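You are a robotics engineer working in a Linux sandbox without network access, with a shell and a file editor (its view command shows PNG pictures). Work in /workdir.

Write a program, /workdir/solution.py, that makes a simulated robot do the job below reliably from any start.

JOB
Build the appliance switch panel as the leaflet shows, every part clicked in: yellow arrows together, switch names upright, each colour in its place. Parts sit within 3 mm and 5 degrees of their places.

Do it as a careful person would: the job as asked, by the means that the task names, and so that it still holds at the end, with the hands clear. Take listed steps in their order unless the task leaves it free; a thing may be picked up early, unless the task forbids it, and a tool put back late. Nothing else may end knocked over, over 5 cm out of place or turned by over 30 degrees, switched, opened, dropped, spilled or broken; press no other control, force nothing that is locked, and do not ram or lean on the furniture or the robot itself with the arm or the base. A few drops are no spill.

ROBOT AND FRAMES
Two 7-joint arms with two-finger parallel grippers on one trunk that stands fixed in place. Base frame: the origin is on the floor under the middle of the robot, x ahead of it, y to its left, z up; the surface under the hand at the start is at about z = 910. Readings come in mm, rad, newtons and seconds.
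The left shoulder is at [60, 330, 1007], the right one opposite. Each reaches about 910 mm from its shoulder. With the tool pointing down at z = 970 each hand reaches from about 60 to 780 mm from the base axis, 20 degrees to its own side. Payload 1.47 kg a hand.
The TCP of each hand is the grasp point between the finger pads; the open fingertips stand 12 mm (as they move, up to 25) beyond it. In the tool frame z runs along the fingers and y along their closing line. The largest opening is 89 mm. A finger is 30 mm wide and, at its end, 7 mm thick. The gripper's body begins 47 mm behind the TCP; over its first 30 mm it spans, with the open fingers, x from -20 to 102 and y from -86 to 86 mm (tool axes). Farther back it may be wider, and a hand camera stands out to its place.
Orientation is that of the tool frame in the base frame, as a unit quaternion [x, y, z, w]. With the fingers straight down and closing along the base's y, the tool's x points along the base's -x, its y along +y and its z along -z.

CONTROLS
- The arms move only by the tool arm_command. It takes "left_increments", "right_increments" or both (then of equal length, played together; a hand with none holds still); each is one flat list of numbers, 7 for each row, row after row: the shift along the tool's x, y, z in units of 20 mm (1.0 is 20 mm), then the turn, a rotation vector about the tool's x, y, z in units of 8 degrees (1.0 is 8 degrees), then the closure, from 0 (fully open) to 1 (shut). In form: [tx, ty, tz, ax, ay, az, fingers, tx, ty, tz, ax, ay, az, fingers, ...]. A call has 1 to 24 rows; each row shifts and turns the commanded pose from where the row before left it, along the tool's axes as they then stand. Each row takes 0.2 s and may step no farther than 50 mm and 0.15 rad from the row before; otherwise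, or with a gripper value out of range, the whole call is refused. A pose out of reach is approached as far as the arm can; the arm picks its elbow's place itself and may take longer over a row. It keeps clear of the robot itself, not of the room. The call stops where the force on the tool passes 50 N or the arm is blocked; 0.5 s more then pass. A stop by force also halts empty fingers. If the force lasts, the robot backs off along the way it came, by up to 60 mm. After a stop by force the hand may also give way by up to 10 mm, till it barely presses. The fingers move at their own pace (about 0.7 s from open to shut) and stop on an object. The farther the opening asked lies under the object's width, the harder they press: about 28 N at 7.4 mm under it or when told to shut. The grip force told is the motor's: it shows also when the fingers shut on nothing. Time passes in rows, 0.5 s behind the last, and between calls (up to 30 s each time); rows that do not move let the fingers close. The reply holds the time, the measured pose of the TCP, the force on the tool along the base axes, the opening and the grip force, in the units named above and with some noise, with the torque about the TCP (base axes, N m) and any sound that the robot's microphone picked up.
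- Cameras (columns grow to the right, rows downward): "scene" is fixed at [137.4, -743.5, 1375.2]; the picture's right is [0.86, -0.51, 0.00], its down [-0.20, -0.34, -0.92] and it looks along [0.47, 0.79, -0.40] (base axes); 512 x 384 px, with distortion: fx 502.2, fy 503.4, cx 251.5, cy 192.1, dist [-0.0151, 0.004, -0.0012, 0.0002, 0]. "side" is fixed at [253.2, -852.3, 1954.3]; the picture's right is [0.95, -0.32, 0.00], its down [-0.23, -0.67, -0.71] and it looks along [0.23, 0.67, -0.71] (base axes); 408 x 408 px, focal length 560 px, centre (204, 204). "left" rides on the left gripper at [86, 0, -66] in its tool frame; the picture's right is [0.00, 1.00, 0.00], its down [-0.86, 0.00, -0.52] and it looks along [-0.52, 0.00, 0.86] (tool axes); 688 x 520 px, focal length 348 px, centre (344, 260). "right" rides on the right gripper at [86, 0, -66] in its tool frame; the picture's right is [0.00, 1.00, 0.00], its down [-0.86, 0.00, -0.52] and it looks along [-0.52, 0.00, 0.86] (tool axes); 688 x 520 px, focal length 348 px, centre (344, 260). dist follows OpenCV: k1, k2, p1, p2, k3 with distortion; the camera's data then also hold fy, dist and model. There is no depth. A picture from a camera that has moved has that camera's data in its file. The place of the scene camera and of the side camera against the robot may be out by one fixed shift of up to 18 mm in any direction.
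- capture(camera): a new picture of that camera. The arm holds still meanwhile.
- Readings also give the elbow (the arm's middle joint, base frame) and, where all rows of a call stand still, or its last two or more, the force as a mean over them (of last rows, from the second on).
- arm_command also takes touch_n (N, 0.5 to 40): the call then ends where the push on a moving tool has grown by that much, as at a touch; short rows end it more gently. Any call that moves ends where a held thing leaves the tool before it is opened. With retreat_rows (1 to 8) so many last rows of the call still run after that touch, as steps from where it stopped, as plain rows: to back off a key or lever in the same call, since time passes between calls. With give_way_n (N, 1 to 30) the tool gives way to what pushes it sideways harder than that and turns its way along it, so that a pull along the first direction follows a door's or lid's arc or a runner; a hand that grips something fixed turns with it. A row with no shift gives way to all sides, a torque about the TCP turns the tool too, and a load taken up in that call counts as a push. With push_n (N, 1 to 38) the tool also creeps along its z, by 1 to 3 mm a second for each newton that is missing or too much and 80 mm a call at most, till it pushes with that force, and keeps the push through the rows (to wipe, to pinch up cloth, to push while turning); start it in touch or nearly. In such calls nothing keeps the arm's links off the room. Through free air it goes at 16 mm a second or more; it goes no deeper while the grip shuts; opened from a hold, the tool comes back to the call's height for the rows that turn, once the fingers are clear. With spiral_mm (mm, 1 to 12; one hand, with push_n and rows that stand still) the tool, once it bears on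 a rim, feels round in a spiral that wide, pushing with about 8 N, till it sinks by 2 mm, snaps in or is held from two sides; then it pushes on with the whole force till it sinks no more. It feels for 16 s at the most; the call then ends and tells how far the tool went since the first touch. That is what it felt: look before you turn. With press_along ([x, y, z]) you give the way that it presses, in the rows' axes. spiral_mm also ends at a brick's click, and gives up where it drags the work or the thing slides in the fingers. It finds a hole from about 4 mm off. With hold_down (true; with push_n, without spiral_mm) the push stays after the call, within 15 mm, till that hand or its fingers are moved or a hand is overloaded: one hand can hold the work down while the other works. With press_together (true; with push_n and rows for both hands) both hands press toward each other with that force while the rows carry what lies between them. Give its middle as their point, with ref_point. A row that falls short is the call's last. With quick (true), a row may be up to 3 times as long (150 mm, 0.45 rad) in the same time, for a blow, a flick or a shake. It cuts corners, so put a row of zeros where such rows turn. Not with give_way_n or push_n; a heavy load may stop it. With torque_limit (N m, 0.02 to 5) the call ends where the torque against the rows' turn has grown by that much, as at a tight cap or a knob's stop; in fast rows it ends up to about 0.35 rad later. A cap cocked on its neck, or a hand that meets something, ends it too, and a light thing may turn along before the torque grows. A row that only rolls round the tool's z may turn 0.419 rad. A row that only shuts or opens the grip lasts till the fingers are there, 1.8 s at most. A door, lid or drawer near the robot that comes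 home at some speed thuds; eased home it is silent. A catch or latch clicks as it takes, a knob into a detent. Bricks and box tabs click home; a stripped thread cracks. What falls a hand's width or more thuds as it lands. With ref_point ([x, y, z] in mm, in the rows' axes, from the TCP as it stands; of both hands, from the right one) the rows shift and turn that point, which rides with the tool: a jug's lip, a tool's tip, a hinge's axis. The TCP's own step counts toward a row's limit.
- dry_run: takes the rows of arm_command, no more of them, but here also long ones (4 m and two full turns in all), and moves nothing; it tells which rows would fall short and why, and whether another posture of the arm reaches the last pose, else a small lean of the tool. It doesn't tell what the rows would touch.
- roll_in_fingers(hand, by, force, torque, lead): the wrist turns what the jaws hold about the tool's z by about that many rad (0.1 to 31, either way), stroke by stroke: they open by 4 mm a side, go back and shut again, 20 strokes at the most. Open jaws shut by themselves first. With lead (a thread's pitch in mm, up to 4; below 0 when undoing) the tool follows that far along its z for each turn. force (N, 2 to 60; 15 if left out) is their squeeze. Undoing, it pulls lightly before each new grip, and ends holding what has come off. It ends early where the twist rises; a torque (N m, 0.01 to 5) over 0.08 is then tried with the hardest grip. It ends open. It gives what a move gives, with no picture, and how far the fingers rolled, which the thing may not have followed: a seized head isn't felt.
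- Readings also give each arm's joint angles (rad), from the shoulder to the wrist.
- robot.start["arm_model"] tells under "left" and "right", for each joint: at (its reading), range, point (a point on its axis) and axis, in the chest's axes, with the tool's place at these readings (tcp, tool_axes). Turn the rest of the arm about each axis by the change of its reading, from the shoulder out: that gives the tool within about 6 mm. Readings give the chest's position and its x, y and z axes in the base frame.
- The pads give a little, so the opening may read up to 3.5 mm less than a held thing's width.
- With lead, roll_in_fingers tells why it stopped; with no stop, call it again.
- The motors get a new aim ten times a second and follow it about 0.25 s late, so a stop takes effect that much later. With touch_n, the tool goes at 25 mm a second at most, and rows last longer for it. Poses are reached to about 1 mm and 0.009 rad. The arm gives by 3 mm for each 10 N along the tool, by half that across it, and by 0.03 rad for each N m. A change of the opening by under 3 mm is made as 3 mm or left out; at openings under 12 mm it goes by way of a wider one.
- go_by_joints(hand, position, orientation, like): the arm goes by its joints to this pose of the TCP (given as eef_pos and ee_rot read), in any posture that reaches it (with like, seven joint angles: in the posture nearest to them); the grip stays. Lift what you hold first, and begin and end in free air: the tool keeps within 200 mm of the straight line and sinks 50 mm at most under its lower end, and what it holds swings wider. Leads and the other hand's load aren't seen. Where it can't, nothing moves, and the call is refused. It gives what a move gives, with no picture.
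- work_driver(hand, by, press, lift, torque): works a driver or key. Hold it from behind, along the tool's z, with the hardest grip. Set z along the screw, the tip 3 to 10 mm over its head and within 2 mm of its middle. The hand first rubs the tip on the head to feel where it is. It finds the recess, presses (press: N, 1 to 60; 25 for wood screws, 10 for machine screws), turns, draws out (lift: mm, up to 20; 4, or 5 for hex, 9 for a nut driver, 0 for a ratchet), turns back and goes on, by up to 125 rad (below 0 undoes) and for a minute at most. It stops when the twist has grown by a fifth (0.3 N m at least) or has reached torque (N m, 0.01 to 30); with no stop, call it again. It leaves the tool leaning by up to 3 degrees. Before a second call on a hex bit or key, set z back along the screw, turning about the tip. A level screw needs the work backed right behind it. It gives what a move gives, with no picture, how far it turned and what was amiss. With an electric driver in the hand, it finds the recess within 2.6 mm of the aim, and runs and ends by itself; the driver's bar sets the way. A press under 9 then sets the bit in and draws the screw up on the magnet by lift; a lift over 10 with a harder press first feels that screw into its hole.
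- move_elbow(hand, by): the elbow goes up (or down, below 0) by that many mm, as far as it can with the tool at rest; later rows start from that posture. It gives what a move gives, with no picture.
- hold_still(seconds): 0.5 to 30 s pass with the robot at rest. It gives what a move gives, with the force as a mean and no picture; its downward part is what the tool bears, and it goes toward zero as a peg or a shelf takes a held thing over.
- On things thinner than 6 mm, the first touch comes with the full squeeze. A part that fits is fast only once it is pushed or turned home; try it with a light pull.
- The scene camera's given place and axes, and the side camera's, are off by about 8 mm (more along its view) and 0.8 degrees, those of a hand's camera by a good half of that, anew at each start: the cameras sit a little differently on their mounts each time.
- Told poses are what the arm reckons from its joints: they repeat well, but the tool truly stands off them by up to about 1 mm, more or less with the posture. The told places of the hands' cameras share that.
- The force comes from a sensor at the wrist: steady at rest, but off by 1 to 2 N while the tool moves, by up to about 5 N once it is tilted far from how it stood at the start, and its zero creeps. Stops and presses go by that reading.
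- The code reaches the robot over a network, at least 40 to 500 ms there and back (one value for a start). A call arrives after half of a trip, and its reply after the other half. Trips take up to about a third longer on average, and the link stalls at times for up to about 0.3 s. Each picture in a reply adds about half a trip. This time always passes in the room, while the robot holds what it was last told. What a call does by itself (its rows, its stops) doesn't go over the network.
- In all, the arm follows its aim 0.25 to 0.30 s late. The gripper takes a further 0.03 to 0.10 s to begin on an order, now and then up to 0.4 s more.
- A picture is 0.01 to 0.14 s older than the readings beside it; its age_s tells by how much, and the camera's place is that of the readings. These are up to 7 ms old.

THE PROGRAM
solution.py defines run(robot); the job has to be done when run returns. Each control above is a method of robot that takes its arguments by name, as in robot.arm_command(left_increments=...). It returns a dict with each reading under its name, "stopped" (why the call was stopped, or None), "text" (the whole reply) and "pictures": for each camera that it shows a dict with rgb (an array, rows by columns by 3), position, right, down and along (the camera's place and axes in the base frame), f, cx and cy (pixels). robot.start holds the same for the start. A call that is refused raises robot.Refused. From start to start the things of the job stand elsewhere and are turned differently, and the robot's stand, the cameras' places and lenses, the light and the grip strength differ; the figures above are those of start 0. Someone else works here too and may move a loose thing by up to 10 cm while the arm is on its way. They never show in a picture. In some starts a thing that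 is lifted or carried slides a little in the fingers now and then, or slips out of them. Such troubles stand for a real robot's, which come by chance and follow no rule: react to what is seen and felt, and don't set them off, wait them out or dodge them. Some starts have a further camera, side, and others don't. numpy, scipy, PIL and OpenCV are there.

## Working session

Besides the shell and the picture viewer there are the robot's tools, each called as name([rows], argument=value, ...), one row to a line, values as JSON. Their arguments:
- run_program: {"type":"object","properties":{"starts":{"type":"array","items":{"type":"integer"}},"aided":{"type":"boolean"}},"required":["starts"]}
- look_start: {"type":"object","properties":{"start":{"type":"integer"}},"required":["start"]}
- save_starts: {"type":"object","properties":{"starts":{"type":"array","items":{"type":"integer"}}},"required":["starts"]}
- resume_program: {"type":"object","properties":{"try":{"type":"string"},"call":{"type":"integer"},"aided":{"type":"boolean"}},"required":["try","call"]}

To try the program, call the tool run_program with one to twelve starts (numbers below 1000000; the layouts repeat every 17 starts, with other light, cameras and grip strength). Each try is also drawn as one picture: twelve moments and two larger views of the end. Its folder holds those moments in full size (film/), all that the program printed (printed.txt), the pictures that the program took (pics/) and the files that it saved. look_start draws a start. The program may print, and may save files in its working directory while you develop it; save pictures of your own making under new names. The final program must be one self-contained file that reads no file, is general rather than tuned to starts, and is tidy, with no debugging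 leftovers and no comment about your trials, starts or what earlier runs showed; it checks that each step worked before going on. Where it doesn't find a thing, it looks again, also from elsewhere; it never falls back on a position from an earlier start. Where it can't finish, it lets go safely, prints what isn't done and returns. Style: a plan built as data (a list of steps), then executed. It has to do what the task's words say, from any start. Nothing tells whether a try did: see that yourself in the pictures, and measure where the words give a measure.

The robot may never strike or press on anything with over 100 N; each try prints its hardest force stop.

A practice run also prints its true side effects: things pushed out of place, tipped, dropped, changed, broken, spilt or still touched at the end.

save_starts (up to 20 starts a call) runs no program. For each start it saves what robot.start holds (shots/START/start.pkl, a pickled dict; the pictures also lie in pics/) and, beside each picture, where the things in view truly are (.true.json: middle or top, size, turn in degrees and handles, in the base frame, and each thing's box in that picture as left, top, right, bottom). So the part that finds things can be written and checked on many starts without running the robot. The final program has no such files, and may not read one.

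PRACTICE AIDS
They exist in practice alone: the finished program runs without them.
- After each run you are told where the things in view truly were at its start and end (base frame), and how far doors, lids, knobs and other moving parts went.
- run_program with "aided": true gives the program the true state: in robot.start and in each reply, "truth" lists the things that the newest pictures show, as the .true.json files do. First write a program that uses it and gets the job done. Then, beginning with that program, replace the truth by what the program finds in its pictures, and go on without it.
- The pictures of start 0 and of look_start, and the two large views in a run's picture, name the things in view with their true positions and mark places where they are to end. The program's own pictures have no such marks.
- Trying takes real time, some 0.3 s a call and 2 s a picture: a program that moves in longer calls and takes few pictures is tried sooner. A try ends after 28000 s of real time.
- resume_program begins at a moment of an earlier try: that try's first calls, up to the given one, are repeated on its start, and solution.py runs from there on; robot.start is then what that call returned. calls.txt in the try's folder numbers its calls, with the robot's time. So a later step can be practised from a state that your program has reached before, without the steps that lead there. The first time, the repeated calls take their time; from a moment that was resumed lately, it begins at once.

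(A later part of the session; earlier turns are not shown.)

run_program(starts=[34,35,36,37,38,39,41,45,47,48,49,50], aided=true)

```text
start 34: the program ran to its end; ended at 3271 s after 1395 calls; force stops 2, the hardest at 78 N; side effects: none; picture: runs/026_start34/film.png
truly, at the start (base frame, mm): back box block middle [476.0, -39.0, 961.0], turned 165.0 degrees; grid frame middle [518.0, 183.0, 935.0], turned -91.0 degrees; red switch module middle [674.0, 275.0, 931.0], turned -4.0 degrees; blue switch module middle [704.0, 22.0, 927.0], turned -2.0 degrees; black switch module middle [681.0, 173.0, 931.0], turned -178.0 degrees; fuse module middle [695.0, -130.0, 929.0], turned -1.0 degrees; fuse module middle [696.0, -221.0, 929.0], turned -1.0 degrees; fuse module middle [757.0, -299.0, 922.0], turned 83.0 degrees; face plate middle [509.0, -242.0, 938.0], turned -91.0 degrees; brown fuse carrier middle [523.0, 347.0, 921.0], turned 53.0 degrees; black fuse carrier middle [735.0, 384.0, 917.0], turned 50.0 degrees; red fuse carrier middle [608.0, 400.0, 917.0], turned -79.0 degrees; switch parts board middle [554.0, -28.0, 921.0], turned -91.0 degrees
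truly, at the end (base frame, mm): back box block middle [477.0, -38.0, 961.0], turned 165.0 degrees; grid frame middle [477.0, -38.0, 1002.0], turned 165.0 degrees; red switch module middle [493.0, -76.0, 998.0], turned 164.0 degrees; blue switch module middle [469.0, -70.0, 998.0], turned 164.0 degrees; black switch module middle [445.0, -63.0, 998.0], turned 165.0 degrees; fuse module middle [510.0, -13.0, 997.0], turned -16.0 degrees; fuse module middle [486.0, -6.0, 997.0], turned -15.0 degrees; fuse module middle [462.0, 0.0, 997.0], turned -15.0 degrees; face plate middle [477.0, -38.0, 1009.0], turned -15.0 degrees; brown fuse carrier middle [509.0, -15.0, 1025.0], turned -16.0 degrees; black fuse carrier middle [735.0, 384.0, 917.0], turned 50.0 degrees; red fuse carrier middle [608.0, 400.0, 917.0], turned -79.0 degrees
[96] The grid frame is clicked in.
[151] The red switch is clicked in.
[239] The blue switch is clicked in.
[314] The black switch is clicked in.
[332] Setback: go_by_joints was refused: it found no way there; nothing moved.
[514] The fuse module is clicked in.
[598] The fuse module is clicked in.
[655] The fuse module is clicked in.
[691] The face plate is clicked in.
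solution.py:1688: RuntimeWarning: invalid value encountered in arccos
  _p('  MOVE',part.name,'HOME' if h else 'up' if m.target[2,2]>.9 else 'lying',m.arm.name,'cost %.1f'%m.cost,'w %.0f/%.0f'%(m.grips.width,m.grips.opening),'' if m.grips.square else 'ROUGH','tilt %.0f -> %.0f'%tuple(np.degrees(np.arccos(-T[2,2]))*np.sign(T[2,0]+1e-6) for T in(A,B)),m.target[:3,3])
[835] Setback: the fingers met something.
[917] Setback: the brown fuse carrier is not to be seen.
[1012] Setback: the brown fuse carrier is not to be seen.
[1145] Setback: no grip on the brown fuse carrier is free.
[1296] Setback: the brown fuse carrier is not to be seen.
[1392] Setback: the brown fuse carrier is not to be seen.
[1395] Not done: brown fuse carrier, black fuse carrier, red fuse carrier.
calls [1395, 350] real 5701

start 35: the program ran to its end; ended at 2459 s after 1232 calls; force stops 0; side effects: none; picture: runs/026_start35/film.png
truly, at the start (base frame, mm): back box block middle [601.0, -66.0, 961.0], turned -89.0 degrees; grid frame middle [572.0, 144.0, 935.0], turned -89.0 degrees; red switch module middle [751.0, 351.0, 922.0], turned 136.0 degrees; blue switch module middle [713.0, 113.0, 931.0], turned 95.0 degrees; black switch module middle [762.0, 36.0, 928.0], turned 1.0 degrees; fuse module middle [749.0, -199.0, 931.0], turned 17.0 degrees; fuse module middle [705.0, -258.0, 931.0], turned -101.0 degrees; fuse module middle [661.0, -415.0, 931.0], turned -20.0 degrees; face plate middle [581.0, -281.0, 938.0], turned -89.0 degrees; brown fuse carrier middle [619.0, 281.0, 931.0], turned 169.0 degrees; black fuse carrier middle [728.0, 232.0, 926.0], turned -32.0 degrees; red fuse carrier middle [611.0, 377.0, 917.0], turned 121.0 degrees; switch parts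 board middle [616.0, -66.0, 921.0], turned -89.0 degrees
truly, at the end (base frame, mm): back box block middle [604.0, -63.0, 961.0], turned -88.0 degrees; grid frame middle [604.0, -63.0, 1002.0], turned -88.0 degrees; red switch module middle [636.0, -37.0, 998.0], turned -88.0 degrees; blue switch module middle [637.0, -62.0, 998.0], turned -88.0 degrees; black switch module middle [638.0, -87.0, 998.0], turned -88.0 degrees; fuse module middle [572.0, -89.0, 997.0], turned 92.0 degrees; fuse module middle [571.0, -64.0, 997.0], turned 92.0 degrees; fuse module middle [570.0, -39.0, 997.0], turned 92.0 degrees; face plate middle [604.0, -63.0, 1009.0], turned 92.0 degrees; brown fuse carrier middle [570.0, -39.0, 1014.0], turned -87.0 degrees; black fuse carrier middle [571.0, -78.0, 1022.0], turned 90.0 degrees; red fuse carrier middle [611.0, 377.0, 917.0], turned 121.0 degrees
[81] The grid frame is clicked in.
[170] The red switch is clicked in.
[234] Setback: the part slipped out of the fingers.
[332] The blue switch is clicked in.
[348] Setback: the part slipped out of the fingers.
[420] Setback: the black switch is not where it was.
[553] The black switch is clicked in.
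[608] The fuse module is clicked in.
[678] The fuse module is clicked in.
[694] Setback: go_by_joints was refused: it found no way there; nothing moved.
[821] The fuse module is clicked in.
[860] The face plate is clicked in.
[912] The brown fuse carrier is clicked in.
[1018] Setback: the black fuse carrier does not find its opening.
[1102] Setback: the black fuse carrier is not to be seen.
[1222] Setback: the black fuse carrier does not find its opening.
[1232] Not done: black fuse carrier, red fuse carrier.
calls [1232, 293] real 4536

start 36: the program ran to its end; ended at 3048 s after 1556 calls; force stops 0; side effects: none; picture: runs/026_start36/film.png
truly, at the start (base frame, mm): back box block middle [563.0, -88.0, 961.0], turned 174.0 degrees; grid frame middle [537.0, 141.0, 935.0], turned -88.0 degrees; red switch module middle [722.0, 179.0, 929.0], turned 2.0 degrees; blue switch module middle [721.0, -110.0, 931.0], turned 95.0 degrees; black switch module middle [676.0, 123.0, 931.0], turned 15.0 degrees; fuse module middle [682.0, -219.0, 937.0], turned -88.0 degrees; fuse module middle [666.0, -267.0, 931.0], turned 16.0 degrees; fuse module middle [741.0, -341.0, 929.0], turned 2.0 degrees; face plate middle [554.0, -284.0, 938.0], turned -88.0 degrees; brown fuse carrier middle [626.0, 335.0, 917.0], turned 71.0 degrees; black fuse carrier middle [655.0, 380.0, 917.0], turned 2.0 degrees; red fuse carrier middle [646.0, 244.0, 926.0], turned -57.0 degrees; switch parts board middle [585.0, -68.0, 921.0], turned -88.0 degrees
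truly, at the end (base frame, mm): back box block middle [560.0, -84.0, 961.0], turned 177.0 degrees; grid frame middle [560.0, -84.0, 1002.0], turned 176.0 degrees; red switch module middle [583.0, -119.0, 998.0], turned 177.0 degrees; blue switch module middle [558.0, -117.0, 998.0], turned 176.0 degrees; black switch module middle [533.0, -116.0, 998.0], turned 176.0 degrees; fuse module middle [587.0, -53.0, 997.0], turned 177.0 degrees; fuse module middle [562.0, -51.0, 997.0], turned 176.0 degrees; fuse module middle [537.0, -50.0, 997.0], turned -4.0 degrees; face plate middle [560.0, -84.0, 1009.0], turned -4.0 degrees; brown fuse carrier middle [587.0, -54.0, 1020.0], turned -1.0 degrees; black fuse carrier middle [562.0, -51.0, 1014.0], turned -4.0 degrees; red fuse carrier middle [537.0, -50.0, 1019.0], turned -3.0 degrees
truly, parts that move: narrow peninsula cupboard door turns from 0 (shut) to 88 (open) degrees: 0 at the start, 0 to 0 on the way, 0 at the end; wide peninsula cupboard door turns from 0 (shut) to 100 (open) degrees: 0 at the start, 0 to 0 on the way, 0 at the end
[83] The grid frame is clicked in.
[157] The red switch is clicked in.
[247] The blue switch is clicked in.
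[304] The black switch is clicked in.
[334] The fuse module is clicked in.
[388] The fuse module is clicked in.
[475] The fuse module is clicked in.
[516] The face plate is clicked in.
[580] Setback: the brown fuse carrier does not find its opening.
[711] Setback: no grip on the brown fuse carrier is free.
solution.py:1688: RuntimeWarning: invalid value encountered in arccos
  _p('  MOVE',part.name,'HOME' if h else 'up' if m.target[2,2]>.9 else 'lying',m.arm.name,'cost %.1f'%m.cost,'w %.0f/%.0f'%(m.grips.width,m.grips.opening),'' if m.grips.square else 'ROUGH','tilt %.0f -> %.0f'%tuple(np.degrees(np.arccos(-T[2,2]))*np.sign(T[2,0]+1e-6) for T in(A,B)),m.target[:3,3])
[867] Setback: go_by_joints was refused: it found no way there; nothing moved.
[1057] Setback: no grip on the brown fuse carrier is free.
[1188] Setback: no grip on the brown fuse carrier is free.
[1338] The brown fuse carrier is clicked in.
[1338] Setback: no grip on the black fuse carrier is free.
[1472] The black fuse carrier is clicked in.
[1553] Setback: the red fuse carrier is not to be seen.
[1556] Not done: red fuse carrier.
calls [1556, 372] real 5421

start 37: the program ran to its end; ended at 1700 s after 1052 calls; force stops 0; side effects: none; picture: runs/026_start37/film.png
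truly, at the start (base frame, mm): back box block middle [456.0, 22.0, 960.0], turned -3.0 degrees; grid frame middle [521.0, 257.0, 935.0], turned -88.0 degrees; red switch module middle [652.0, 437.0, 922.0], turned 83.0 degrees; blue switch module middle [717.0, 84.0, 928.0], turned 3.0 degrees; black switch module middle [676.0, 215.0, 931.0], turned 50.0 degrees; fuse module middle [653.0, 38.0, 931.0], turned -14.0 degrees; fuse module middle [703.0, -157.0, 931.0], turned 120.0 degrees; fuse module middle [661.0, -321.0, 928.0], turned -88.0 degrees; face plate middle [537.0, -168.0, 938.0], turned -88.0 degrees; brown fuse carrier middle [507.0, 420.0, 921.0], turned 90.0 degrees; black fuse carrier middle [661.0, 362.0, 926.0], turned -144.0 degrees; red fuse carrier middle [600.0, 443.0, 917.0], turned -54.0 degrees; switch parts board middle [569.0, 48.0, 921.0], turned -88.0 degrees
truly, at the end (base frame, mm): back box block middle [457.0, 22.0, 960.0], turned -2.0 degrees; grid frame middle [456.0, 22.0, 1000.0], turned -2.0 degrees; red switch module middle [432.0, 56.0, 996.0], turned -3.0 degrees; blue switch module middle [457.0, 55.0, 997.0], turned -2.0 degrees; black switch module middle [482.0, 54.0, 998.0], turned -3.0 degrees; fuse module middle [429.0, -10.0, 995.0], turned -2.0 degrees; fuse module middle [479.0, -12.0, 996.0], turned 178.0 degrees; fuse module middle [454.0, -11.0, 995.0], turned 178.0 degrees; face plate middle [455.0, 22.0, 1008.0], turned 178.0 degrees; brown fuse carrier middle [538.0, 475.0, 917.0], turned 39.0 degrees; black fuse carrier middle [661.0, 362.0, 926.0], turned -144.0 degrees; red fuse carrier middle [600.0, 443.0, 917.0], turned -54.0 degrees
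[87] The grid frame is clicked in.
[144] The red switch is clicked in.
[249] The blue switch is clicked in.
[304] The black switch is clicked in.
[372] The fuse module is clicked in.
[425] The fuse module is clicked in.
[500] The fuse module is clicked in.
[534] The face plate is clicked in.
[540] Setback: the brown fuse carrier is not where it was.
[624] Setback: the brown fuse carrier is not to be seen.
[708] Setback: the brown fuse carrier is not to be seen.
[802] Setback: the brown fuse carrier is not to be seen.
[888] Setback: the brown fuse carrier is not to be seen.
[969] Setback: the brown fuse carrier is not to be seen.
[1049] Setback: the brown fuse carrier is not to be seen.
[1052] Not done: brown fuse carrier, black fuse carrier, red fuse carrier.
calls [1052, 284] real 3094

start 38: the program did not end by itself; ended at 1027 s after 669 calls; force stops 0; side effects: none; picture: runs/026_start38/film.png
truly, at the start (base frame, mm): back box block middle [536.0, 87.0, 961.0], turned 1.0 degrees; grid frame middle [529.0, 310.0, 935.0], turned -93.0 degrees; red switch module middle [701.0, 349.0, 931.0], turned -4.0 degrees; blue switch module middle [655.0, 243.0, 939.0], turned -93.0 degrees; black switch module middle [686.0, 290.0, 931.0], turned 48.0 degrees; fuse module middle [681.0, -13.0, 931.0], turned -22.0 degrees; fuse module middle [686.0, 178.0, 931.0], turned 134.0 degrees; fuse module middle [659.0, -169.0, 931.0], turned 172.0 degrees; face plate middle [505.0, -114.0, 938.0], turned -93.0 degrees; brown fuse carrier middle [584.0, 472.0, 917.0], turned -29.0 degrees; black fuse carrier middle [691.0, 499.0, 917.0], turned -172.0 degrees; red fuse carrier middle [575.0, 524.0, 917.0], turned 63.0 degrees; switch parts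 board middle [557.0, 99.0, 921.0], turned -93.0 degrees
truly, at the end (base frame, mm): back box block middle [536.0, 88.0, 961.0], turned 2.0 degrees; grid frame middle [536.0, 88.0, 1002.0], turned 2.0 degrees; red switch module middle [510.0, 120.0, 998.0], turned 1.0 degrees; blue switch module middle [535.0, 121.0, 998.0], turned 2.0 degrees; black switch module middle [560.0, 121.0, 998.0], turned 1.0 degrees; fuse module middle [537.0, 55.0, 997.0], turned 1.0 degrees; fuse module middle [512.0, 54.0, 997.0], turned -179.0 degrees; fuse module middle [562.0, 55.0, 997.0], turned 1.0 degrees; face plate middle [536.0, 88.0, 1009.0], turned -179.0 degrees; brown fuse carrier middle [585.0, 472.0, 917.0], turned -28.0 degrees; black fuse carrier middle [691.0, 499.0, 917.0], turned -172.0 degrees; red fuse carrier middle [575.0, 524.0, 917.0], turned 63.0 degrees; switch parts board middle [557.0, 98.0, 921.0], turned -93.0 degrees; switch leaflet middle [873.0, 136.0, 1043.0], turned -83.0 degrees
[90] The grid frame is clicked in.
[175] The red switch is clicked in.
[206] The blue switch is clicked in.
[236] Setback: the black switch is not where it was.
[333] The black switch is clicked in.
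[392] The fuse module is clicked in.
[468] The fuse module is clicked in.
[545] The fuse module is clicked in.
[580] The face plate is clicked in.
[606] Setback: no grip on the brown fuse carrier is free.

start 39: the program did not end by itself; ended at 64 s after 49 calls; force stops 0; side effects: none; picture: runs/026_start39/film.png
truly, at the start (base frame, mm): back box block middle [473.0, -68.0, 961.0], turned 92.0 degrees; grid frame middle [556.0, 160.0, 935.0], turned -90.0 degrees; red switch module middle [618.0, 356.0, 922.0], turned 167.0 degrees; blue switch module middle [665.0, 53.0, 931.0], turned -97.0 degrees; black switch module middle [738.0, -141.0, 930.0], turned 1.0 degrees; fuse module middle [711.0, -70.0, 931.0], turned 180.0 degrees; fuse module middle [698.0, -256.0, 931.0], turned 127.0 degrees; fuse module middle [748.0, -402.0, 927.0], turned -4.0 degrees; face plate middle [556.0, -265.0, 938.0], turned -90.0 degrees; brown fuse carrier middle [516.0, 362.0, 917.0], turned 144.0 degrees; black fuse carrier middle [661.0, 324.0, 917.0], turned -165.0 degrees; red fuse carrier middle [745.0, 289.0, 921.0], turned -9.0 degrees; switch parts board middle [596.0, -50.0, 921.0], turned -90.0 degrees
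truly, at the end (base frame, mm): back box block middle [473.0, -68.0, 961.0], turned 92.0 degrees; grid frame middle [556.0, 160.0, 935.0], turned -90.0 degrees; red switch module middle [618.0, 356.0, 922.0], turned 167.0 degrees; blue switch module middle [665.0, 53.0, 931.0], turned -97.0 degrees; black switch module middle [738.0, -141.0, 930.0], turned 1.0 degrees; fuse module middle [711.0, -70.0, 931.0], turned 180.0 degrees; fuse module middle [698.0, -256.0, 931.0], turned 127.0 degrees; fuse module middle [748.0, -402.0, 927.0], turned -4.0 degrees; face plate middle [556.0, -265.0, 938.0], turned -90.0 degrees; brown fuse carrier middle [516.0, 362.0, 917.0], turned 144.0 degrees; black fuse carrier middle [661.0, 324.0, 917.0], turned -165.0 degrees; red fuse carrier middle [745.0, 289.0, 921.0], turned -9.0 degrees; switch parts board middle [596.0, -50.0, 921.0], turned -90.0 degrees; switch leaflet middle [903.0, -69.0, 1043.0], turned -86.0 degrees

start 41: the program ran to its end; ended at 2422 s after 1221 calls; force stops 1, the hardest at 77 N; side effects: grid fuse brown is still touched; picture: runs/026_start41/film.png
truly, at the start (base frame, mm): back box block middle [590.0, -19.0, 961.0], turned 166.0 degrees; grid frame middle [543.0, 205.0, 935.0], turned -91.0 degrees; red switch module middle [545.0, 396.0, 922.0], turned 143.0 degrees; blue switch module middle [735.0, 162.0, 927.0], turned -1.0 degrees; black switch module middle [673.0, 202.0, 939.0], turned -91.0 degrees; fuse module middle [664.0, -163.0, 937.0], turned -91.0 degrees; fuse module middle [720.0, -221.0, 928.0], turned -1.0 degrees; fuse module middle [548.0, -328.0, 931.0], turned -177.0 degrees; face plate middle [532.0, -220.0, 938.0], turned -91.0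 degrees; brown fuse carrier middle [698.0, 320.0, 926.0], turned 96.0 degrees; black fuse carrier middle [672.0, 398.0, 917.0], turned -87.0 degrees; red fuse carrier middle [576.0, 301.0, 926.0], turned 8.0 degrees; switch parts board middle [578.0, -6.0, 921.0], turned -91.0 degrees
truly, at the end (base frame, mm): back box block middle [590.0, -20.0, 961.0], turned 166.0 degrees; grid frame middle [590.0, -20.0, 1002.0], turned 166.0 degrees; red switch module middle [606.0, -58.0, 998.0], turned 166.0 degrees; blue switch module middle [582.0, -52.0, 998.0], turned 166.0 degrees; black switch module middle [557.0, -46.0, 998.0], turned 165.0 degrees; fuse module middle [622.0, 6.0, 997.0], turned 166.0 degrees; fuse module middle [598.0, 12.0, 997.0], turned -14.0 degrees; fuse module middle [574.0, 18.0, 997.0], turned -15.0 degrees; face plate middle [590.0, -20.0, 1009.0], turned -14.0 degrees; brown fuse carrier middle [96.0, 169.0, 747.0], turned 74.0 degrees; black fuse carrier middle [672.0, 398.0, 917.0], turned -87.0 degrees; red fuse carrier middle [577.0, 301.0, 926.0], turned 8.0 degrees
[72] Setback: go_by_joints was refused: it found no way there; nothing moved.
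[181] The grid frame is clicked in.
[253] Setback: the red switch is not to be seen.
[341] The red switch is clicked in.
[397] The blue switch is clicked in.
[428] The black switch is clicked in.
[459] The fuse module is clicked in.
[501] Setback: go_by_joints was refused: it found no way there; nothing moved.
[582] Setback: the fuse module is not where it was.
[701] The fuse module is clicked in.
[756] The fuse module is clicked in.
[790] The face plate is clicked in.
[950] Setback: the brown fuse carrier does not find its opening.
[1070] Setback: the brown fuse carrier does not find its opening.
[1219] Setback: no grip on the brown fuse carrier is free.
[1221] Not done: brown fuse carrier, black fuse carrier, red fuse carrier.
calls [1221, 296] real 4384

start 45: the program did not end by itself; ended at 64 s after 49 calls; force stops 0; side effects: none; picture: runs/026_start45/film.png
truly, at the start (base frame, mm): back box block middle [523.0, 67.0, 961.0], turned -84.0 degrees; grid frame middle [475.0, 272.0, 935.0], turned -84.0 degrees; red switch module middle [618.0, 409.0, 931.0], turned -56.0 degrees; blue switch module middle [650.0, 167.0, 931.0], turned -41.0 degrees; black switch module middle [652.0, 240.0, 931.0], turned -80.0 degrees; fuse module middle [659.0, 61.0, 931.0], turned 137.0 degrees; fuse module middle [675.0, -54.0, 931.0], turned -163.0 degrees; fuse module middle [600.0, -261.0, 931.0], turned 45.0 degrees; face plate middle [522.0, -150.0, 938.0], turned -84.0 degrees; brown fuse carrier middle [619.0, 523.0, 917.0], turned 179.0 degrees; black fuse carrier middle [513.0, 372.0, 926.0], turned -132.0 degrees; red fuse carrier middle [522.0, 483.0, 917.0], turned -39.0 degrees; switch parts board middle [538.0, 68.0,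 921.0], turned -84.0 degrees
truly, at the end (base frame, mm): back box block middle [523.0, 67.0, 961.0], turned -84.0 degrees; grid frame middle [475.0, 272.0, 935.0], turned -84.0 degrees; red switch module middle [618.0, 409.0, 931.0], turned -56.0 degrees; blue switch module middle [650.0, 167.0, 931.0], turned -41.0 degrees; black switch module middle [652.0, 240.0, 931.0], turned -80.0 degrees; fuse module middle [659.0, 61.0, 931.0], turned 137.0 degrees; fuse module middle [675.0, -54.0, 931.0], turned -163.0 degrees; fuse module middle [600.0, -261.0, 931.0], turned 45.0 degrees; face plate middle [522.0, -150.0, 938.0], turned -84.0 degrees; brown fuse carrier middle [619.0, 523.0, 917.0], turned 179.0 degrees; black fuse carrier middle [513.0, 372.0, 926.0], turned -132.0 degrees; red fuse carrier middle [522.0, 483.0, 917.0], turned -39.0 degrees; switch parts board middle [538.0, 68.0, 921.0], turned -84.0 degrees; switch leaflet middle [891.0, -15.0, 1043.0], turned -90.0 degrees

start 47: the program ran to its end; ended at 1608 s after 810 calls; force stops 0; side effects: grid holder is still touched; picture: runs/026_start47/film.png
truly, at the start (base frame, mm): back box block middle [581.0, 100.0, 961.0], turned -90.0 degrees; grid frame middle [556.0, 310.0, 935.0], turned -90.0 degrees; red switch module middle [742.0, 380.0, 929.0], turned 0.0 degrees; blue switch module middle [696.0, 244.0, 931.0], turned 5.0 degrees; black switch module middle [716.0, 92.0, 931.0], turned 164.0 degrees; fuse module middle [741.0, 32.0, 928.0], turned 0.0 degrees; fuse module middle [715.0, 169.0, 931.0], turned 132.0 degrees; fuse module middle [653.0, -272.0, 928.0], turned -90.0 degrees; face plate middle [556.0, -115.0, 938.0], turned -90.0 degrees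; brown fuse carrier middle [722.0, 473.0, 917.0], turned -92.0 degrees; black fuse carrier middle [682.0, 428.0, 926.0], turned -94.0 degrees; red fuse carrier middle [573.0, 518.0, 917.0], turned -89.0 degrees; switch parts board middle [596.0, 100.0, 921.0], turned -90.0 degrees
truly, at the end (base frame, mm): back box block middle [581.0, 98.0, 961.0], turned -90.0 degrees; grid frame middle [581.0, 98.0, 1002.0], turned -90.0 degrees; red switch module middle [614.0, 123.0, 998.0], turned -90.0 degrees; blue switch module middle [614.0, 98.0, 998.0], turned -90.0 degrees; black switch module middle [614.0, 73.0, 998.0], turned -89.0 degrees; fuse module middle [548.0, 98.0, 997.0], turned 90.0 degrees; fuse module middle [-489.0, 222.0, 1232.0], turned 38.0 degrees; fuse module middle [548.0, 123.0, 997.0], turned 90.0 degrees; face plate middle [556.0, -115.0, 938.0], turned -90.0 degrees; brown fuse carrier middle [722.0, 473.0, 917.0], turned -92.0 degrees; black fuse carrier middle [682.0, 428.0, 926.0], turned -94.0 degrees; red fuse carrier middle [573.0, 518.0, 917.0], turned -89.0 degrees
truly, parts that move: wide peninsula cupboard door turns from 0 (shut) to 100 (open) degrees: 0 at the start, 0 to 0 on the way, 0 at the end
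[90] The grid frame is clicked in.
[139] The red switch is clicked in.
[209] The blue switch is clicked in.
[234] Setback: go_by_joints was refused: it found no way there; nothing moved.
[327] Setback: go_by_joints was refused: it found no way there; nothing moved.
[420] Setback: go_by_joints was refused: it found no way there; nothing moved.
[513] Setback: go_by_joints was refused: it found no way there; nothing moved.
[660] The black switch is clicked in.
[733] The fuse module is clicked in.
[786] The fuse module is clicked in.
[807] Setback: go_by_joints was refused: it found no way there; nothing moved.
[808] Setback: go_by_joints was refused: it found no way there; nothing moved.
[809] Setback: go_by_joints was refused: it found no way there; nothing moved.
[810] The hand did not get to its rest: go_by_joints was refused: it found no way there; nothing moved.
[810] Not done: fuse module, face plate, brown fuse carrier, black fuse carrier, red fuse carrier.
calls [810, 205] real 2924

start 48: the program ran to its end; ended at 5393 s after 2592 calls; force stops 0; side effects: none; picture: runs/026_start48/film.png
truly, at the start (base frame, mm): back box block middle [628.0, -62.0, 961.0], turned 166.0 degrees; grid frame middle [556.0, 160.0, 935.0], turned -90.0 degrees; red switch module middle [713.0, 259.0, 931.0], turned 148.0 degrees; blue switch module middle [686.0, 100.0, 939.0], turned -90.0 degrees; black switch module middle [697.0, 147.0, 931.0], turned -63.0 degrees; fuse module middle [686.0, -205.0, 937.0], turned -90.0 degrees; fuse module middle [703.0, -268.0, 931.0], turned -104.0 degrees; fuse module middle [472.0, -109.0, 931.0], turned 33.0 degrees; face plate middle [556.0, -265.0, 938.0], turned -90.0 degrees; brown fuse carrier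 middle [632.0, 358.0, 917.0], turned -144.0 degrees; black fuse carrier middle [665.0, 257.0, 926.0], turned -69.0 degrees; red fuse carrier middle [580.0, 326.0, 917.0], turned 172.0 degrees; switch parts board middle [596.0, -50.0, 921.0], turned -90.0 degrees
truly, at the end (base frame, mm): back box block middle [627.0, -54.0, 961.0], turned 166.0 degrees; grid frame middle [627.0, -54.0, 1002.0], turned 166.0 degrees; red switch module middle [644.0, -93.0, 998.0], turned 165.0 degrees; blue switch module middle [619.0, -86.0, 998.0], turned 165.0 degrees; black switch module middle [595.0, -80.0, 998.0], turned 166.0 degrees; fuse module middle [660.0, -29.0, 997.0], turned 166.0 degrees; fuse module middle [611.0, -16.0, 997.0], turned 165.0 degrees; fuse module middle [635.0, -22.0, 997.0], turned -15.0 degrees; face plate middle [627.0, -54.0, 1009.0], turned -14.0 degrees; brown fuse carrier middle [660.0, -29.0, 1014.0], turned 168.0 degrees; black fuse carrier middle [636.0, -22.0, 1014.0], turned -15.0 degrees; red fuse carrier middle [310.0, -159.0, 923.0], turned -135.0 degrees
[84] The grid frame is clicked in.
[131] Setback: go_by_joints was refused: it found no way there; nothing moved.
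[254] The red switch is clicked in.
[306] The blue switch is clicked in.
[363] The black switch is clicked in.
[392] The fuse module is clicked in.
[451] The fuse module is clicked in.
[529] The fuse module is clicked in.
[566] The face plate is clicked in.
[623] The brown fuse carrier is clicked in.
[1055] Setback: the black fuse carrier does not go in.
[1178] Setback: no grip on the black fuse carrier is free.
[1574] Setback: no grip on the black fuse carrier is free.
[1757] Setback: no grip on the black fuse carrier is free.
[1985] Setback: no grip on the black fuse carrier is free.
[2464] The black fuse carrier is clicked in.
[2589] Setback: no grip on the red fuse carrier is free.
[2592] Not done: red fuse carrier.
calls [2592, 449] real 10072

start 49: the program ran to its end; ended at 1098 s after 725 calls; force stops 0; side effects: none; picture: runs/026_start49/film.png
truly, at the start (base frame, mm): back box block middle [572.0, -58.0, 961.0], turned -86.0 degrees; grid frame middle [532.0, 149.0, 935.0], turned -86.0 degrees; red switch module middle [626.0, 318.0, 928.0], turned 94.0 degrees; blue switch module middle [713.0, -211.0, 931.0], turned -138.0 degrees; black switch module middle [668.0, 102.0, 931.0], turned -57.0 degrees; fuse module middle [728.0, -3.0, 928.0], turned 5.0 degrees; fuse module middle [691.0, -266.0, 937.0], turned -86.0 degrees; fuse module middle [581.0, -385.0, 931.0], turned 143.0 degrees; face plate middle [562.0, -275.0, 938.0], turned -86.0 degrees; brown fuse carrier middle [685.0, 287.0, 926.0], turned -41.0 degrees; black fuse carrier middle [721.0, 196.0, 917.0], turned -5.0 degrees; red fuse carrier middle [567.0, 371.0, 917.0], turned 60.0 degrees; switch parts board middle [587.0, -57.0, 921.0], turned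 -86.0 degrees
truly, at the end (base frame, mm): back box block middle [572.0, -55.0, 961.0], turned -88.0 degrees; grid frame middle [572.0, -55.0, 1002.0], turned -88.0 degrees; red switch module middle [605.0, -29.0, 998.0], turned -88.0 degrees; blue switch module middle [319.0, -41.0, 922.0], turned 140.0 degrees; black switch module middle [668.0, 102.0, 931.0], turned -57.0 degrees; fuse module middle [728.0, -2.0, 928.0], turned 5.0 degrees; fuse module middle [691.0, -266.0, 937.0], turned -86.0 degrees; fuse module middle [581.0, -385.0, 931.0], turned 143.0 degrees; face plate middle [562.0, -275.0, 938.0], turned -86.0 degrees; brown fuse carrier middle [685.0, 287.0, 926.0], turned -41.0 degrees; black fuse carrier middle [721.0, 196.0, 917.0], turned -5.0 degrees; red fuse carrier middle [567.0, 371.0, 917.0], turned 60.0 degrees
[74] Setback: go_by_joints was refused: it found no way there; nothing moved.
[183] The grid frame is clicked in.
[269] The red switch is clicked in.
[321] Setback: go_by_joints was refused: it found no way there; nothing moved.
[323] Setback: the part slipped out of the fingers.
[436] Setback: go_by_joints was refused: it found no way there; nothing moved.
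[528] Setback: go_by_joints was refused: it found no way there; nothing moved.
[622] Setback: go_by_joints was refused: it found no way there; nothing moved.
[714] Setback: go_by_joints was refused: it found no way there; nothing moved.
[725] Not done: blue switch, black switch, fuse module, fuse module, fuse module, face plate, brown fuse carrier, black fuse carrier, red fuse carrier.
calls [725, 200] real 1927

start 50: the program ran to its end; ended at 2368 s after 1231 calls; force stops 0; side effects: none; picture: runs/026_start50/film.png
truly, at the start (base frame, mm): back box block middle [443.0, -43.0, 959.0], turned -5.0 degrees; grid frame middle [556.0, 160.0, 935.0], turned -90.0 degrees; red switch module middle [632.0, 333.0, 926.0], turned 77.0 degrees; blue switch module middle [701.0, 53.0, 931.0], turned 52.0 degrees; black switch module middle [663.0, 148.0, 931.0], turned -30.0 degrees; fuse module middle [745.0, -16.0, 928.0], turned 0.0 degrees; fuse module middle [692.0, -187.0, 931.0], turned -49.0 degrees; fuse module middle [728.0, -377.0, 931.0], turned -126.0 degrees; face plate middle [556.0, -265.0, 938.0], turned -90.0 degrees; brown fuse carrier middle [693.0, 256.0, 926.0], turned -22.0 degrees; black fuse carrier middle [642.0, 366.0, 917.0], turned -118.0 degrees; red fuse carrier middle [558.0, 348.0, 917.0], turned -165.0 degrees; switch parts board middle [596.0, -50.0, 921.0], turned -90.0 degrees
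truly, at the end (base frame, mm): back box block middle [443.0, -42.0, 958.0], turned -4.0 degrees; grid frame middle [441.0, -42.0, 999.0], turned -4.0 degrees; red switch module middle [418.0, -7.0, 994.0], turned -4.0 degrees; blue switch module middle [443.0, -9.0, 995.0], turned -4.0 degrees; black switch module middle [468.0, -11.0, 997.0], turned -4.0 degrees; fuse module middle [438.0, -75.0, 993.0], turned 176.0 degrees; fuse module middle [414.0, -73.0, 992.0], turned -4.0 degrees; fuse module middle [463.0, -76.0, 995.0], turned 176.0 degrees; face plate middle [440.0, -42.0, 1006.0], turned 175.0 degrees; brown fuse carrier middle [412.0, -73.0, 1013.0], turned -4.0 degrees; black fuse carrier middle [642.0, 366.0, 917.0], turned -118.0 degrees; red fuse carrier middle [558.0, 348.0, 917.0], turned -165.0 degrees
truly, parts that move: narrow peninsula cupboard door turns from 0 (shut) to 88 (open) degrees: 0 at the start, 0 to 0 on the way, 0 at the end
[135] The grid frame is clicked in.
[189] The red switch is clicked in.
[206] Setback: go_by_joints was refused: it found no way there; nothing moved.
[329] The blue switch is clicked in.
[389] The black switch is clicked in.
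[447] The fuse module is clicked in.
[462] Setback: go_by_joints was refused: it found no way there; nothing moved.
[584] The fuse module is clicked in.
[598] Setback: go_by_joints was refused: it found no way there; nothing moved.
[738] The fuse module is clicked in.
[774] The face plate is clicked in.
[847] Setback: the brown fuse carrier does not find its opening.
[999] Setback: no grip on the brown fuse carrier is free.
[1098] Setback: the brown fuse carrier is not to be seen.
[1228] Setback: no grip on the brown fuse carrier is free.
[1231] Not done: brown fuse carrier, black fuse carrier, red fuse carrier.
calls [1231, 308] real 4570
```

```bash
cd /workdir; free -m; nproc; cat /sys/fs/cgroup/memory.max /sys/fs/cgroup/memory.peak /sys/fs/cgroup/memory.events 2>/dev/null; df -h /workdir | tail -1; du -sh runs; for r in 38 39 45; do echo == $r; tail -3 runs/026_start$r/dbg.txt | cut -c1-160; tail -3 runs/026_start$r/printed.txt;  tail -2 runs/026_start$r/calls.txt; done
```

```text
               total        used        free      shared  buff/cache   available
Mem:            3984         308        3761          13          77        3675
Swap:              0           0           0
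2
/dev/vda        252G  4.4G   77G   6% /
3.0G	runs
== 38
1904     c668 r go_   [ 619.3 -163.6 1191.4] F [0.6 0.  0.2] o 88.7   dq 0.01
1905     c669 PIC 150
1905 interpret
[545] The fuse module is clicked in.
[580] The face plate is clicked in.
[606] Setback: no grip on the brown fuse carrier is free.
668 1026.5 s go_by_joints
669 1026.5 s capture
== 39
 117     c48 l go_   [ 622.3  168.3 1191.4] F [ 0.1 -0.1 -0.2] o 88.7   dq 0.01
 118     c49 PIC 19
 118 interpret
48 64.2 s go_by_joints
49 64.3 s capture
== 45
 116     c48 l go_   [ 622.1  168.  1191.8] F [ 0.1 -0.4  0.5] o 88.8   dq 0.01
 118     c49 PIC 19
 118 interpret
48 63.8 s go_by_joints
49 64.0 s capture
```

```bash
cd /workdir && for r in 34 35 36 41 47 48 49 50; do echo == $r; grep -B3 "go_by_joints was refused" runs/026_start$r/dbg.txt | grep -v '^--' | cut -c1-130 | head -24; done
```

```text
== 34
1382     c331 r arm 4  [ 695.1 -149.4  997.5] F [ 0.1  1.1 -0.1] o 38.1   
1382 set_down fuse module
1384     c332 r go_   [ 695.1 -149.4  997.5] F [ 0.1  1.1 -0.1] o 38.1   dq 3.72
1384 ##### Setback: go_by_joints was refused: it found no way there; nothing moved.
== 35
2528 set_down fuse module
2534     c693 r go_   [ 734.  -203.7 1195.7] F [ 0.9 -1.   0.6] o 38.1   dq 0.02
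2536     c694 r go_   [ 734.  -203.7 1195.7] F [ 0.9 -1.   0.6] o 38.1   dq 4.79
2536 ##### Setback: go_by_joints was refused: it found no way there; nothing moved.
== 36
3148 set_down brown fuse carrier
3154     c866 l go_   [327.9 162.2 984.6] F [ 0.  -0.3  0.6] o 26.1   dq 0.03
3155     c867 l go_   [327.9 162.2 984.6] F [ 0.  -0.3  0.6] o 26.1   dq 1.40
3155 ##### Setback: go_by_joints was refused: it found no way there; nothing moved.
== 41
 354     c71 l arm 4  [543.6 204.5 992.4] F [ 0.   0.1 -0.9] o 32.6   
 354 insert grid frame grid frame
 355     c72 l go_   [543.6 204.5 992.4] F [ 0.   0.1 -0.9] o 32.6   dq 0.73
 355 ##### Setback: go_by_joints was refused: it found no way there; nothing moved.
1755     c500 l arm 4  [334.8 166.  987.6] F [0.1 1.1 0.4] o 38.1   
1755 set_down fuse module
1757     c501 l go_   [334.8 166.  987.6] F [0.1 1.1 0.4] o 38.1   dq 4.31
1757 ##### Setback: go_by_joints was refused: it found no way there; nothing moved.
== 47
 957     c233 l arm 4  [717.6  93.1 997.2] F [-0.3 -0.7 -0.4] o 38.0   
 957 set_down black switch
 958     c234 l go_   [717.6  93.1 997.2] F [-0.3 -0.7 -0.4] o 38.0   dq 0.92
 958 ##### Setback: go_by_joints was refused: it found no way there; nothing moved.
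1219 set_down black switch
1224     c326 l go_   [ 612.4  205.5 1214.8] F [-0.5 -0.6  0. ] o 38.0   dq 0.06
1225     c327 l go_   [ 612.4  205.5 1214.8] F [-0.5 -0.6  0. ] o 38.0   dq 0.85
1225 ##### Setback: go_by_joints was refused: it found no way there; nothing moved.
1489 set_down black switch
1492     c419 l go_   [ 614.   210.1 1216.8] F [-1.  -0.5  0. ] o 38.0   dq 0.06
1493     c420 l go_   [ 614.   210.1 1216.8] F [-1.  -0.5  0. ] o 38.0   dq 0.86
1493 ##### Setback: go_by_joints was refused: it found no way there; nothing moved.
1767 set_down black switch
1773     c512 l go_   [ 613.   204.  1213.3] F [-0.9 -0.7  0. ] o 38.0   dq 0.04
1775     c513 l go_   [ 613.   204.  1213.3] F [-0.9 -0.7  0. ] o 38.0   dq 0.86
1775 ##### Setback: go_by_joints was refused: it found no way there; nothing moved.
2905     c805 l go_   [ 168.9  961.7 1179. ] F [-1.4 -0.5  0.5] o 38.5   dq 0.01
2914     c806 l go_   [-500.5  227.8 1261.7] F [-1.5 -0.3  0.3] o 38.5   dq 0.03
2918     c807 l go_   [-500.5  227.8 1261.7] F [-1.5 -0.3  0.3] o 38.5   dq 0.94
2918 ##### Setback: go_by_joints was refused: it found no way there; nothing moved.
2918 let_go
2918 set_down 
2920     c808 l go_   [-500.5  227.8 1261.7] F [-1.5 -0.3  0.3] o 38.5   dq 0.93
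2920 ##### Setback: go_by_joints was refused: it found no way there; nothing moved.
== 48
 614 set_down red switch
 617     c130 r go_   [ 332.5 -166.2 1039. ] F [ 0.2  0.1 -0.6] o 38.2   dq 0.03
 618     c131 r go_   [ 332.5 -166.2 1039. ] F [ 0.2  0.1 -0.6] o 38.2   dq 2.34
 618 ##### Setback: go_by_joints was refused: it found no way there; nothing moved.
== 49
 295     c73 l arm 4  [531.3 151.2 995.1] F [ 0.1  0.2 -0.9] o 32.7   
 295 insert grid frame grid frame
 296     c74 l go_   [531.3 151.2 995.1] F [ 0.1  0.2 -0.9] o 32.7   dq 0.86
 296 ##### Setback: go_by_joints was refused: it found no way there; nothing moved.
 986 set_down blue switch
 988     c320 l go_   [ 334.8  167.9 1038.5] F [ 0.1 -0.2 -0.6] o 38.1   dq 0.04
 989     c321 l go_   [ 334.8  167.9 1038.5] F [ 0.1 -0.2 -0.6] o 38.1   dq 2.15
 989 ##### Setback: go_by_joints was refused: it found no way there; nothing moved.
1256     c435 r arm 4  [330.2 -53.9 988. ] F [ 0.6 -0.2 -0.7] o 38.1   
1256 set_down blue switch
1256     c436 r go_   [330.2 -53.9 988. ] F [ 0.6 -0.2 -0.7] o 38.1   dq 3.90
1256 ##### Setback: go_by_joints was refused: it found no way there; nothing moved.
1458     c527 r arm 4  [331.5 -53.1 987.6] F [ 0.5 -0.9 -0.8] o 38.1   
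1458 set_down blue switch
1458     c528 r go_   [331.5 -53.1 987.6] F [ 0.5 -0.9 -0.8] o 38.1   dq 3.90
1458 ##### Setback: go_by_joints was refused: it found no way there; nothing moved.
1679     c621 r arm 4  [331.2 -52.4 987.9] F [-0.1 -0.7 -1. ] o 38.1   
1679 set_down blue switch
1680     c622 r go_   [331.2 -52.4 987.9] F [-0.1 -0.7 -1. ] o 38.1   dq 3.90
1680 ##### Setback: go_by_joints was refused: it found no way there; nothing moved.
1904     c713 r arm 4  [332.3 -53.5 987.5] F [-0.1 -0.6 -1.4] o 38.1   
1904 set_down blue switch
1905     c714 r go_   [332.3 -53.5 987.5] F [-0.1 -0.6 -1.4] o 38.1   dq 3.91
1905 ##### Setback: go_by_joints was refused: it found no way there; nothing moved.
== 50
 917 set_down blue switch
 920     c205 r go_   [ 690.8   39.2 1108.7] F [ 0.   0.2 -0.7] o 37.8   dq 0.02
 922     c206 r go_   [ 690.8   39.2 1108.7] F [ 0.   0.2 -0.7] o 37.8   dq 4.50
 922 ##### Setback: go_by_joints was refused: it found no way there; nothing moved.
1791     c461 r arm 4  [741.  -29.2 998.1] F [-0.1 -0.1 -0.8] o 37.8   
1791 set_down fuse module
1793     c462 r go_   [741.  -29.2 998.1] F [-0.1 -0.1 -0.8] o 37.8   dq 4.12
1793 ##### Setback: go_by_joints was refused: it found no way there; nothing moved.
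2233     c597 r arm 4  [ 738.  -363.4 1001.4] F [ 0.  -0.5 -0.3] o 37.8   
2233 set_down fuse module
2235     c598 r go_   [ 738.  -363.4 1001.4] F [ 0.  -0.5 -0.3] o 37.8   dq 4.15
2235 ##### Setback: go_by_joints was refused: it found no way there; nothing moved.
```

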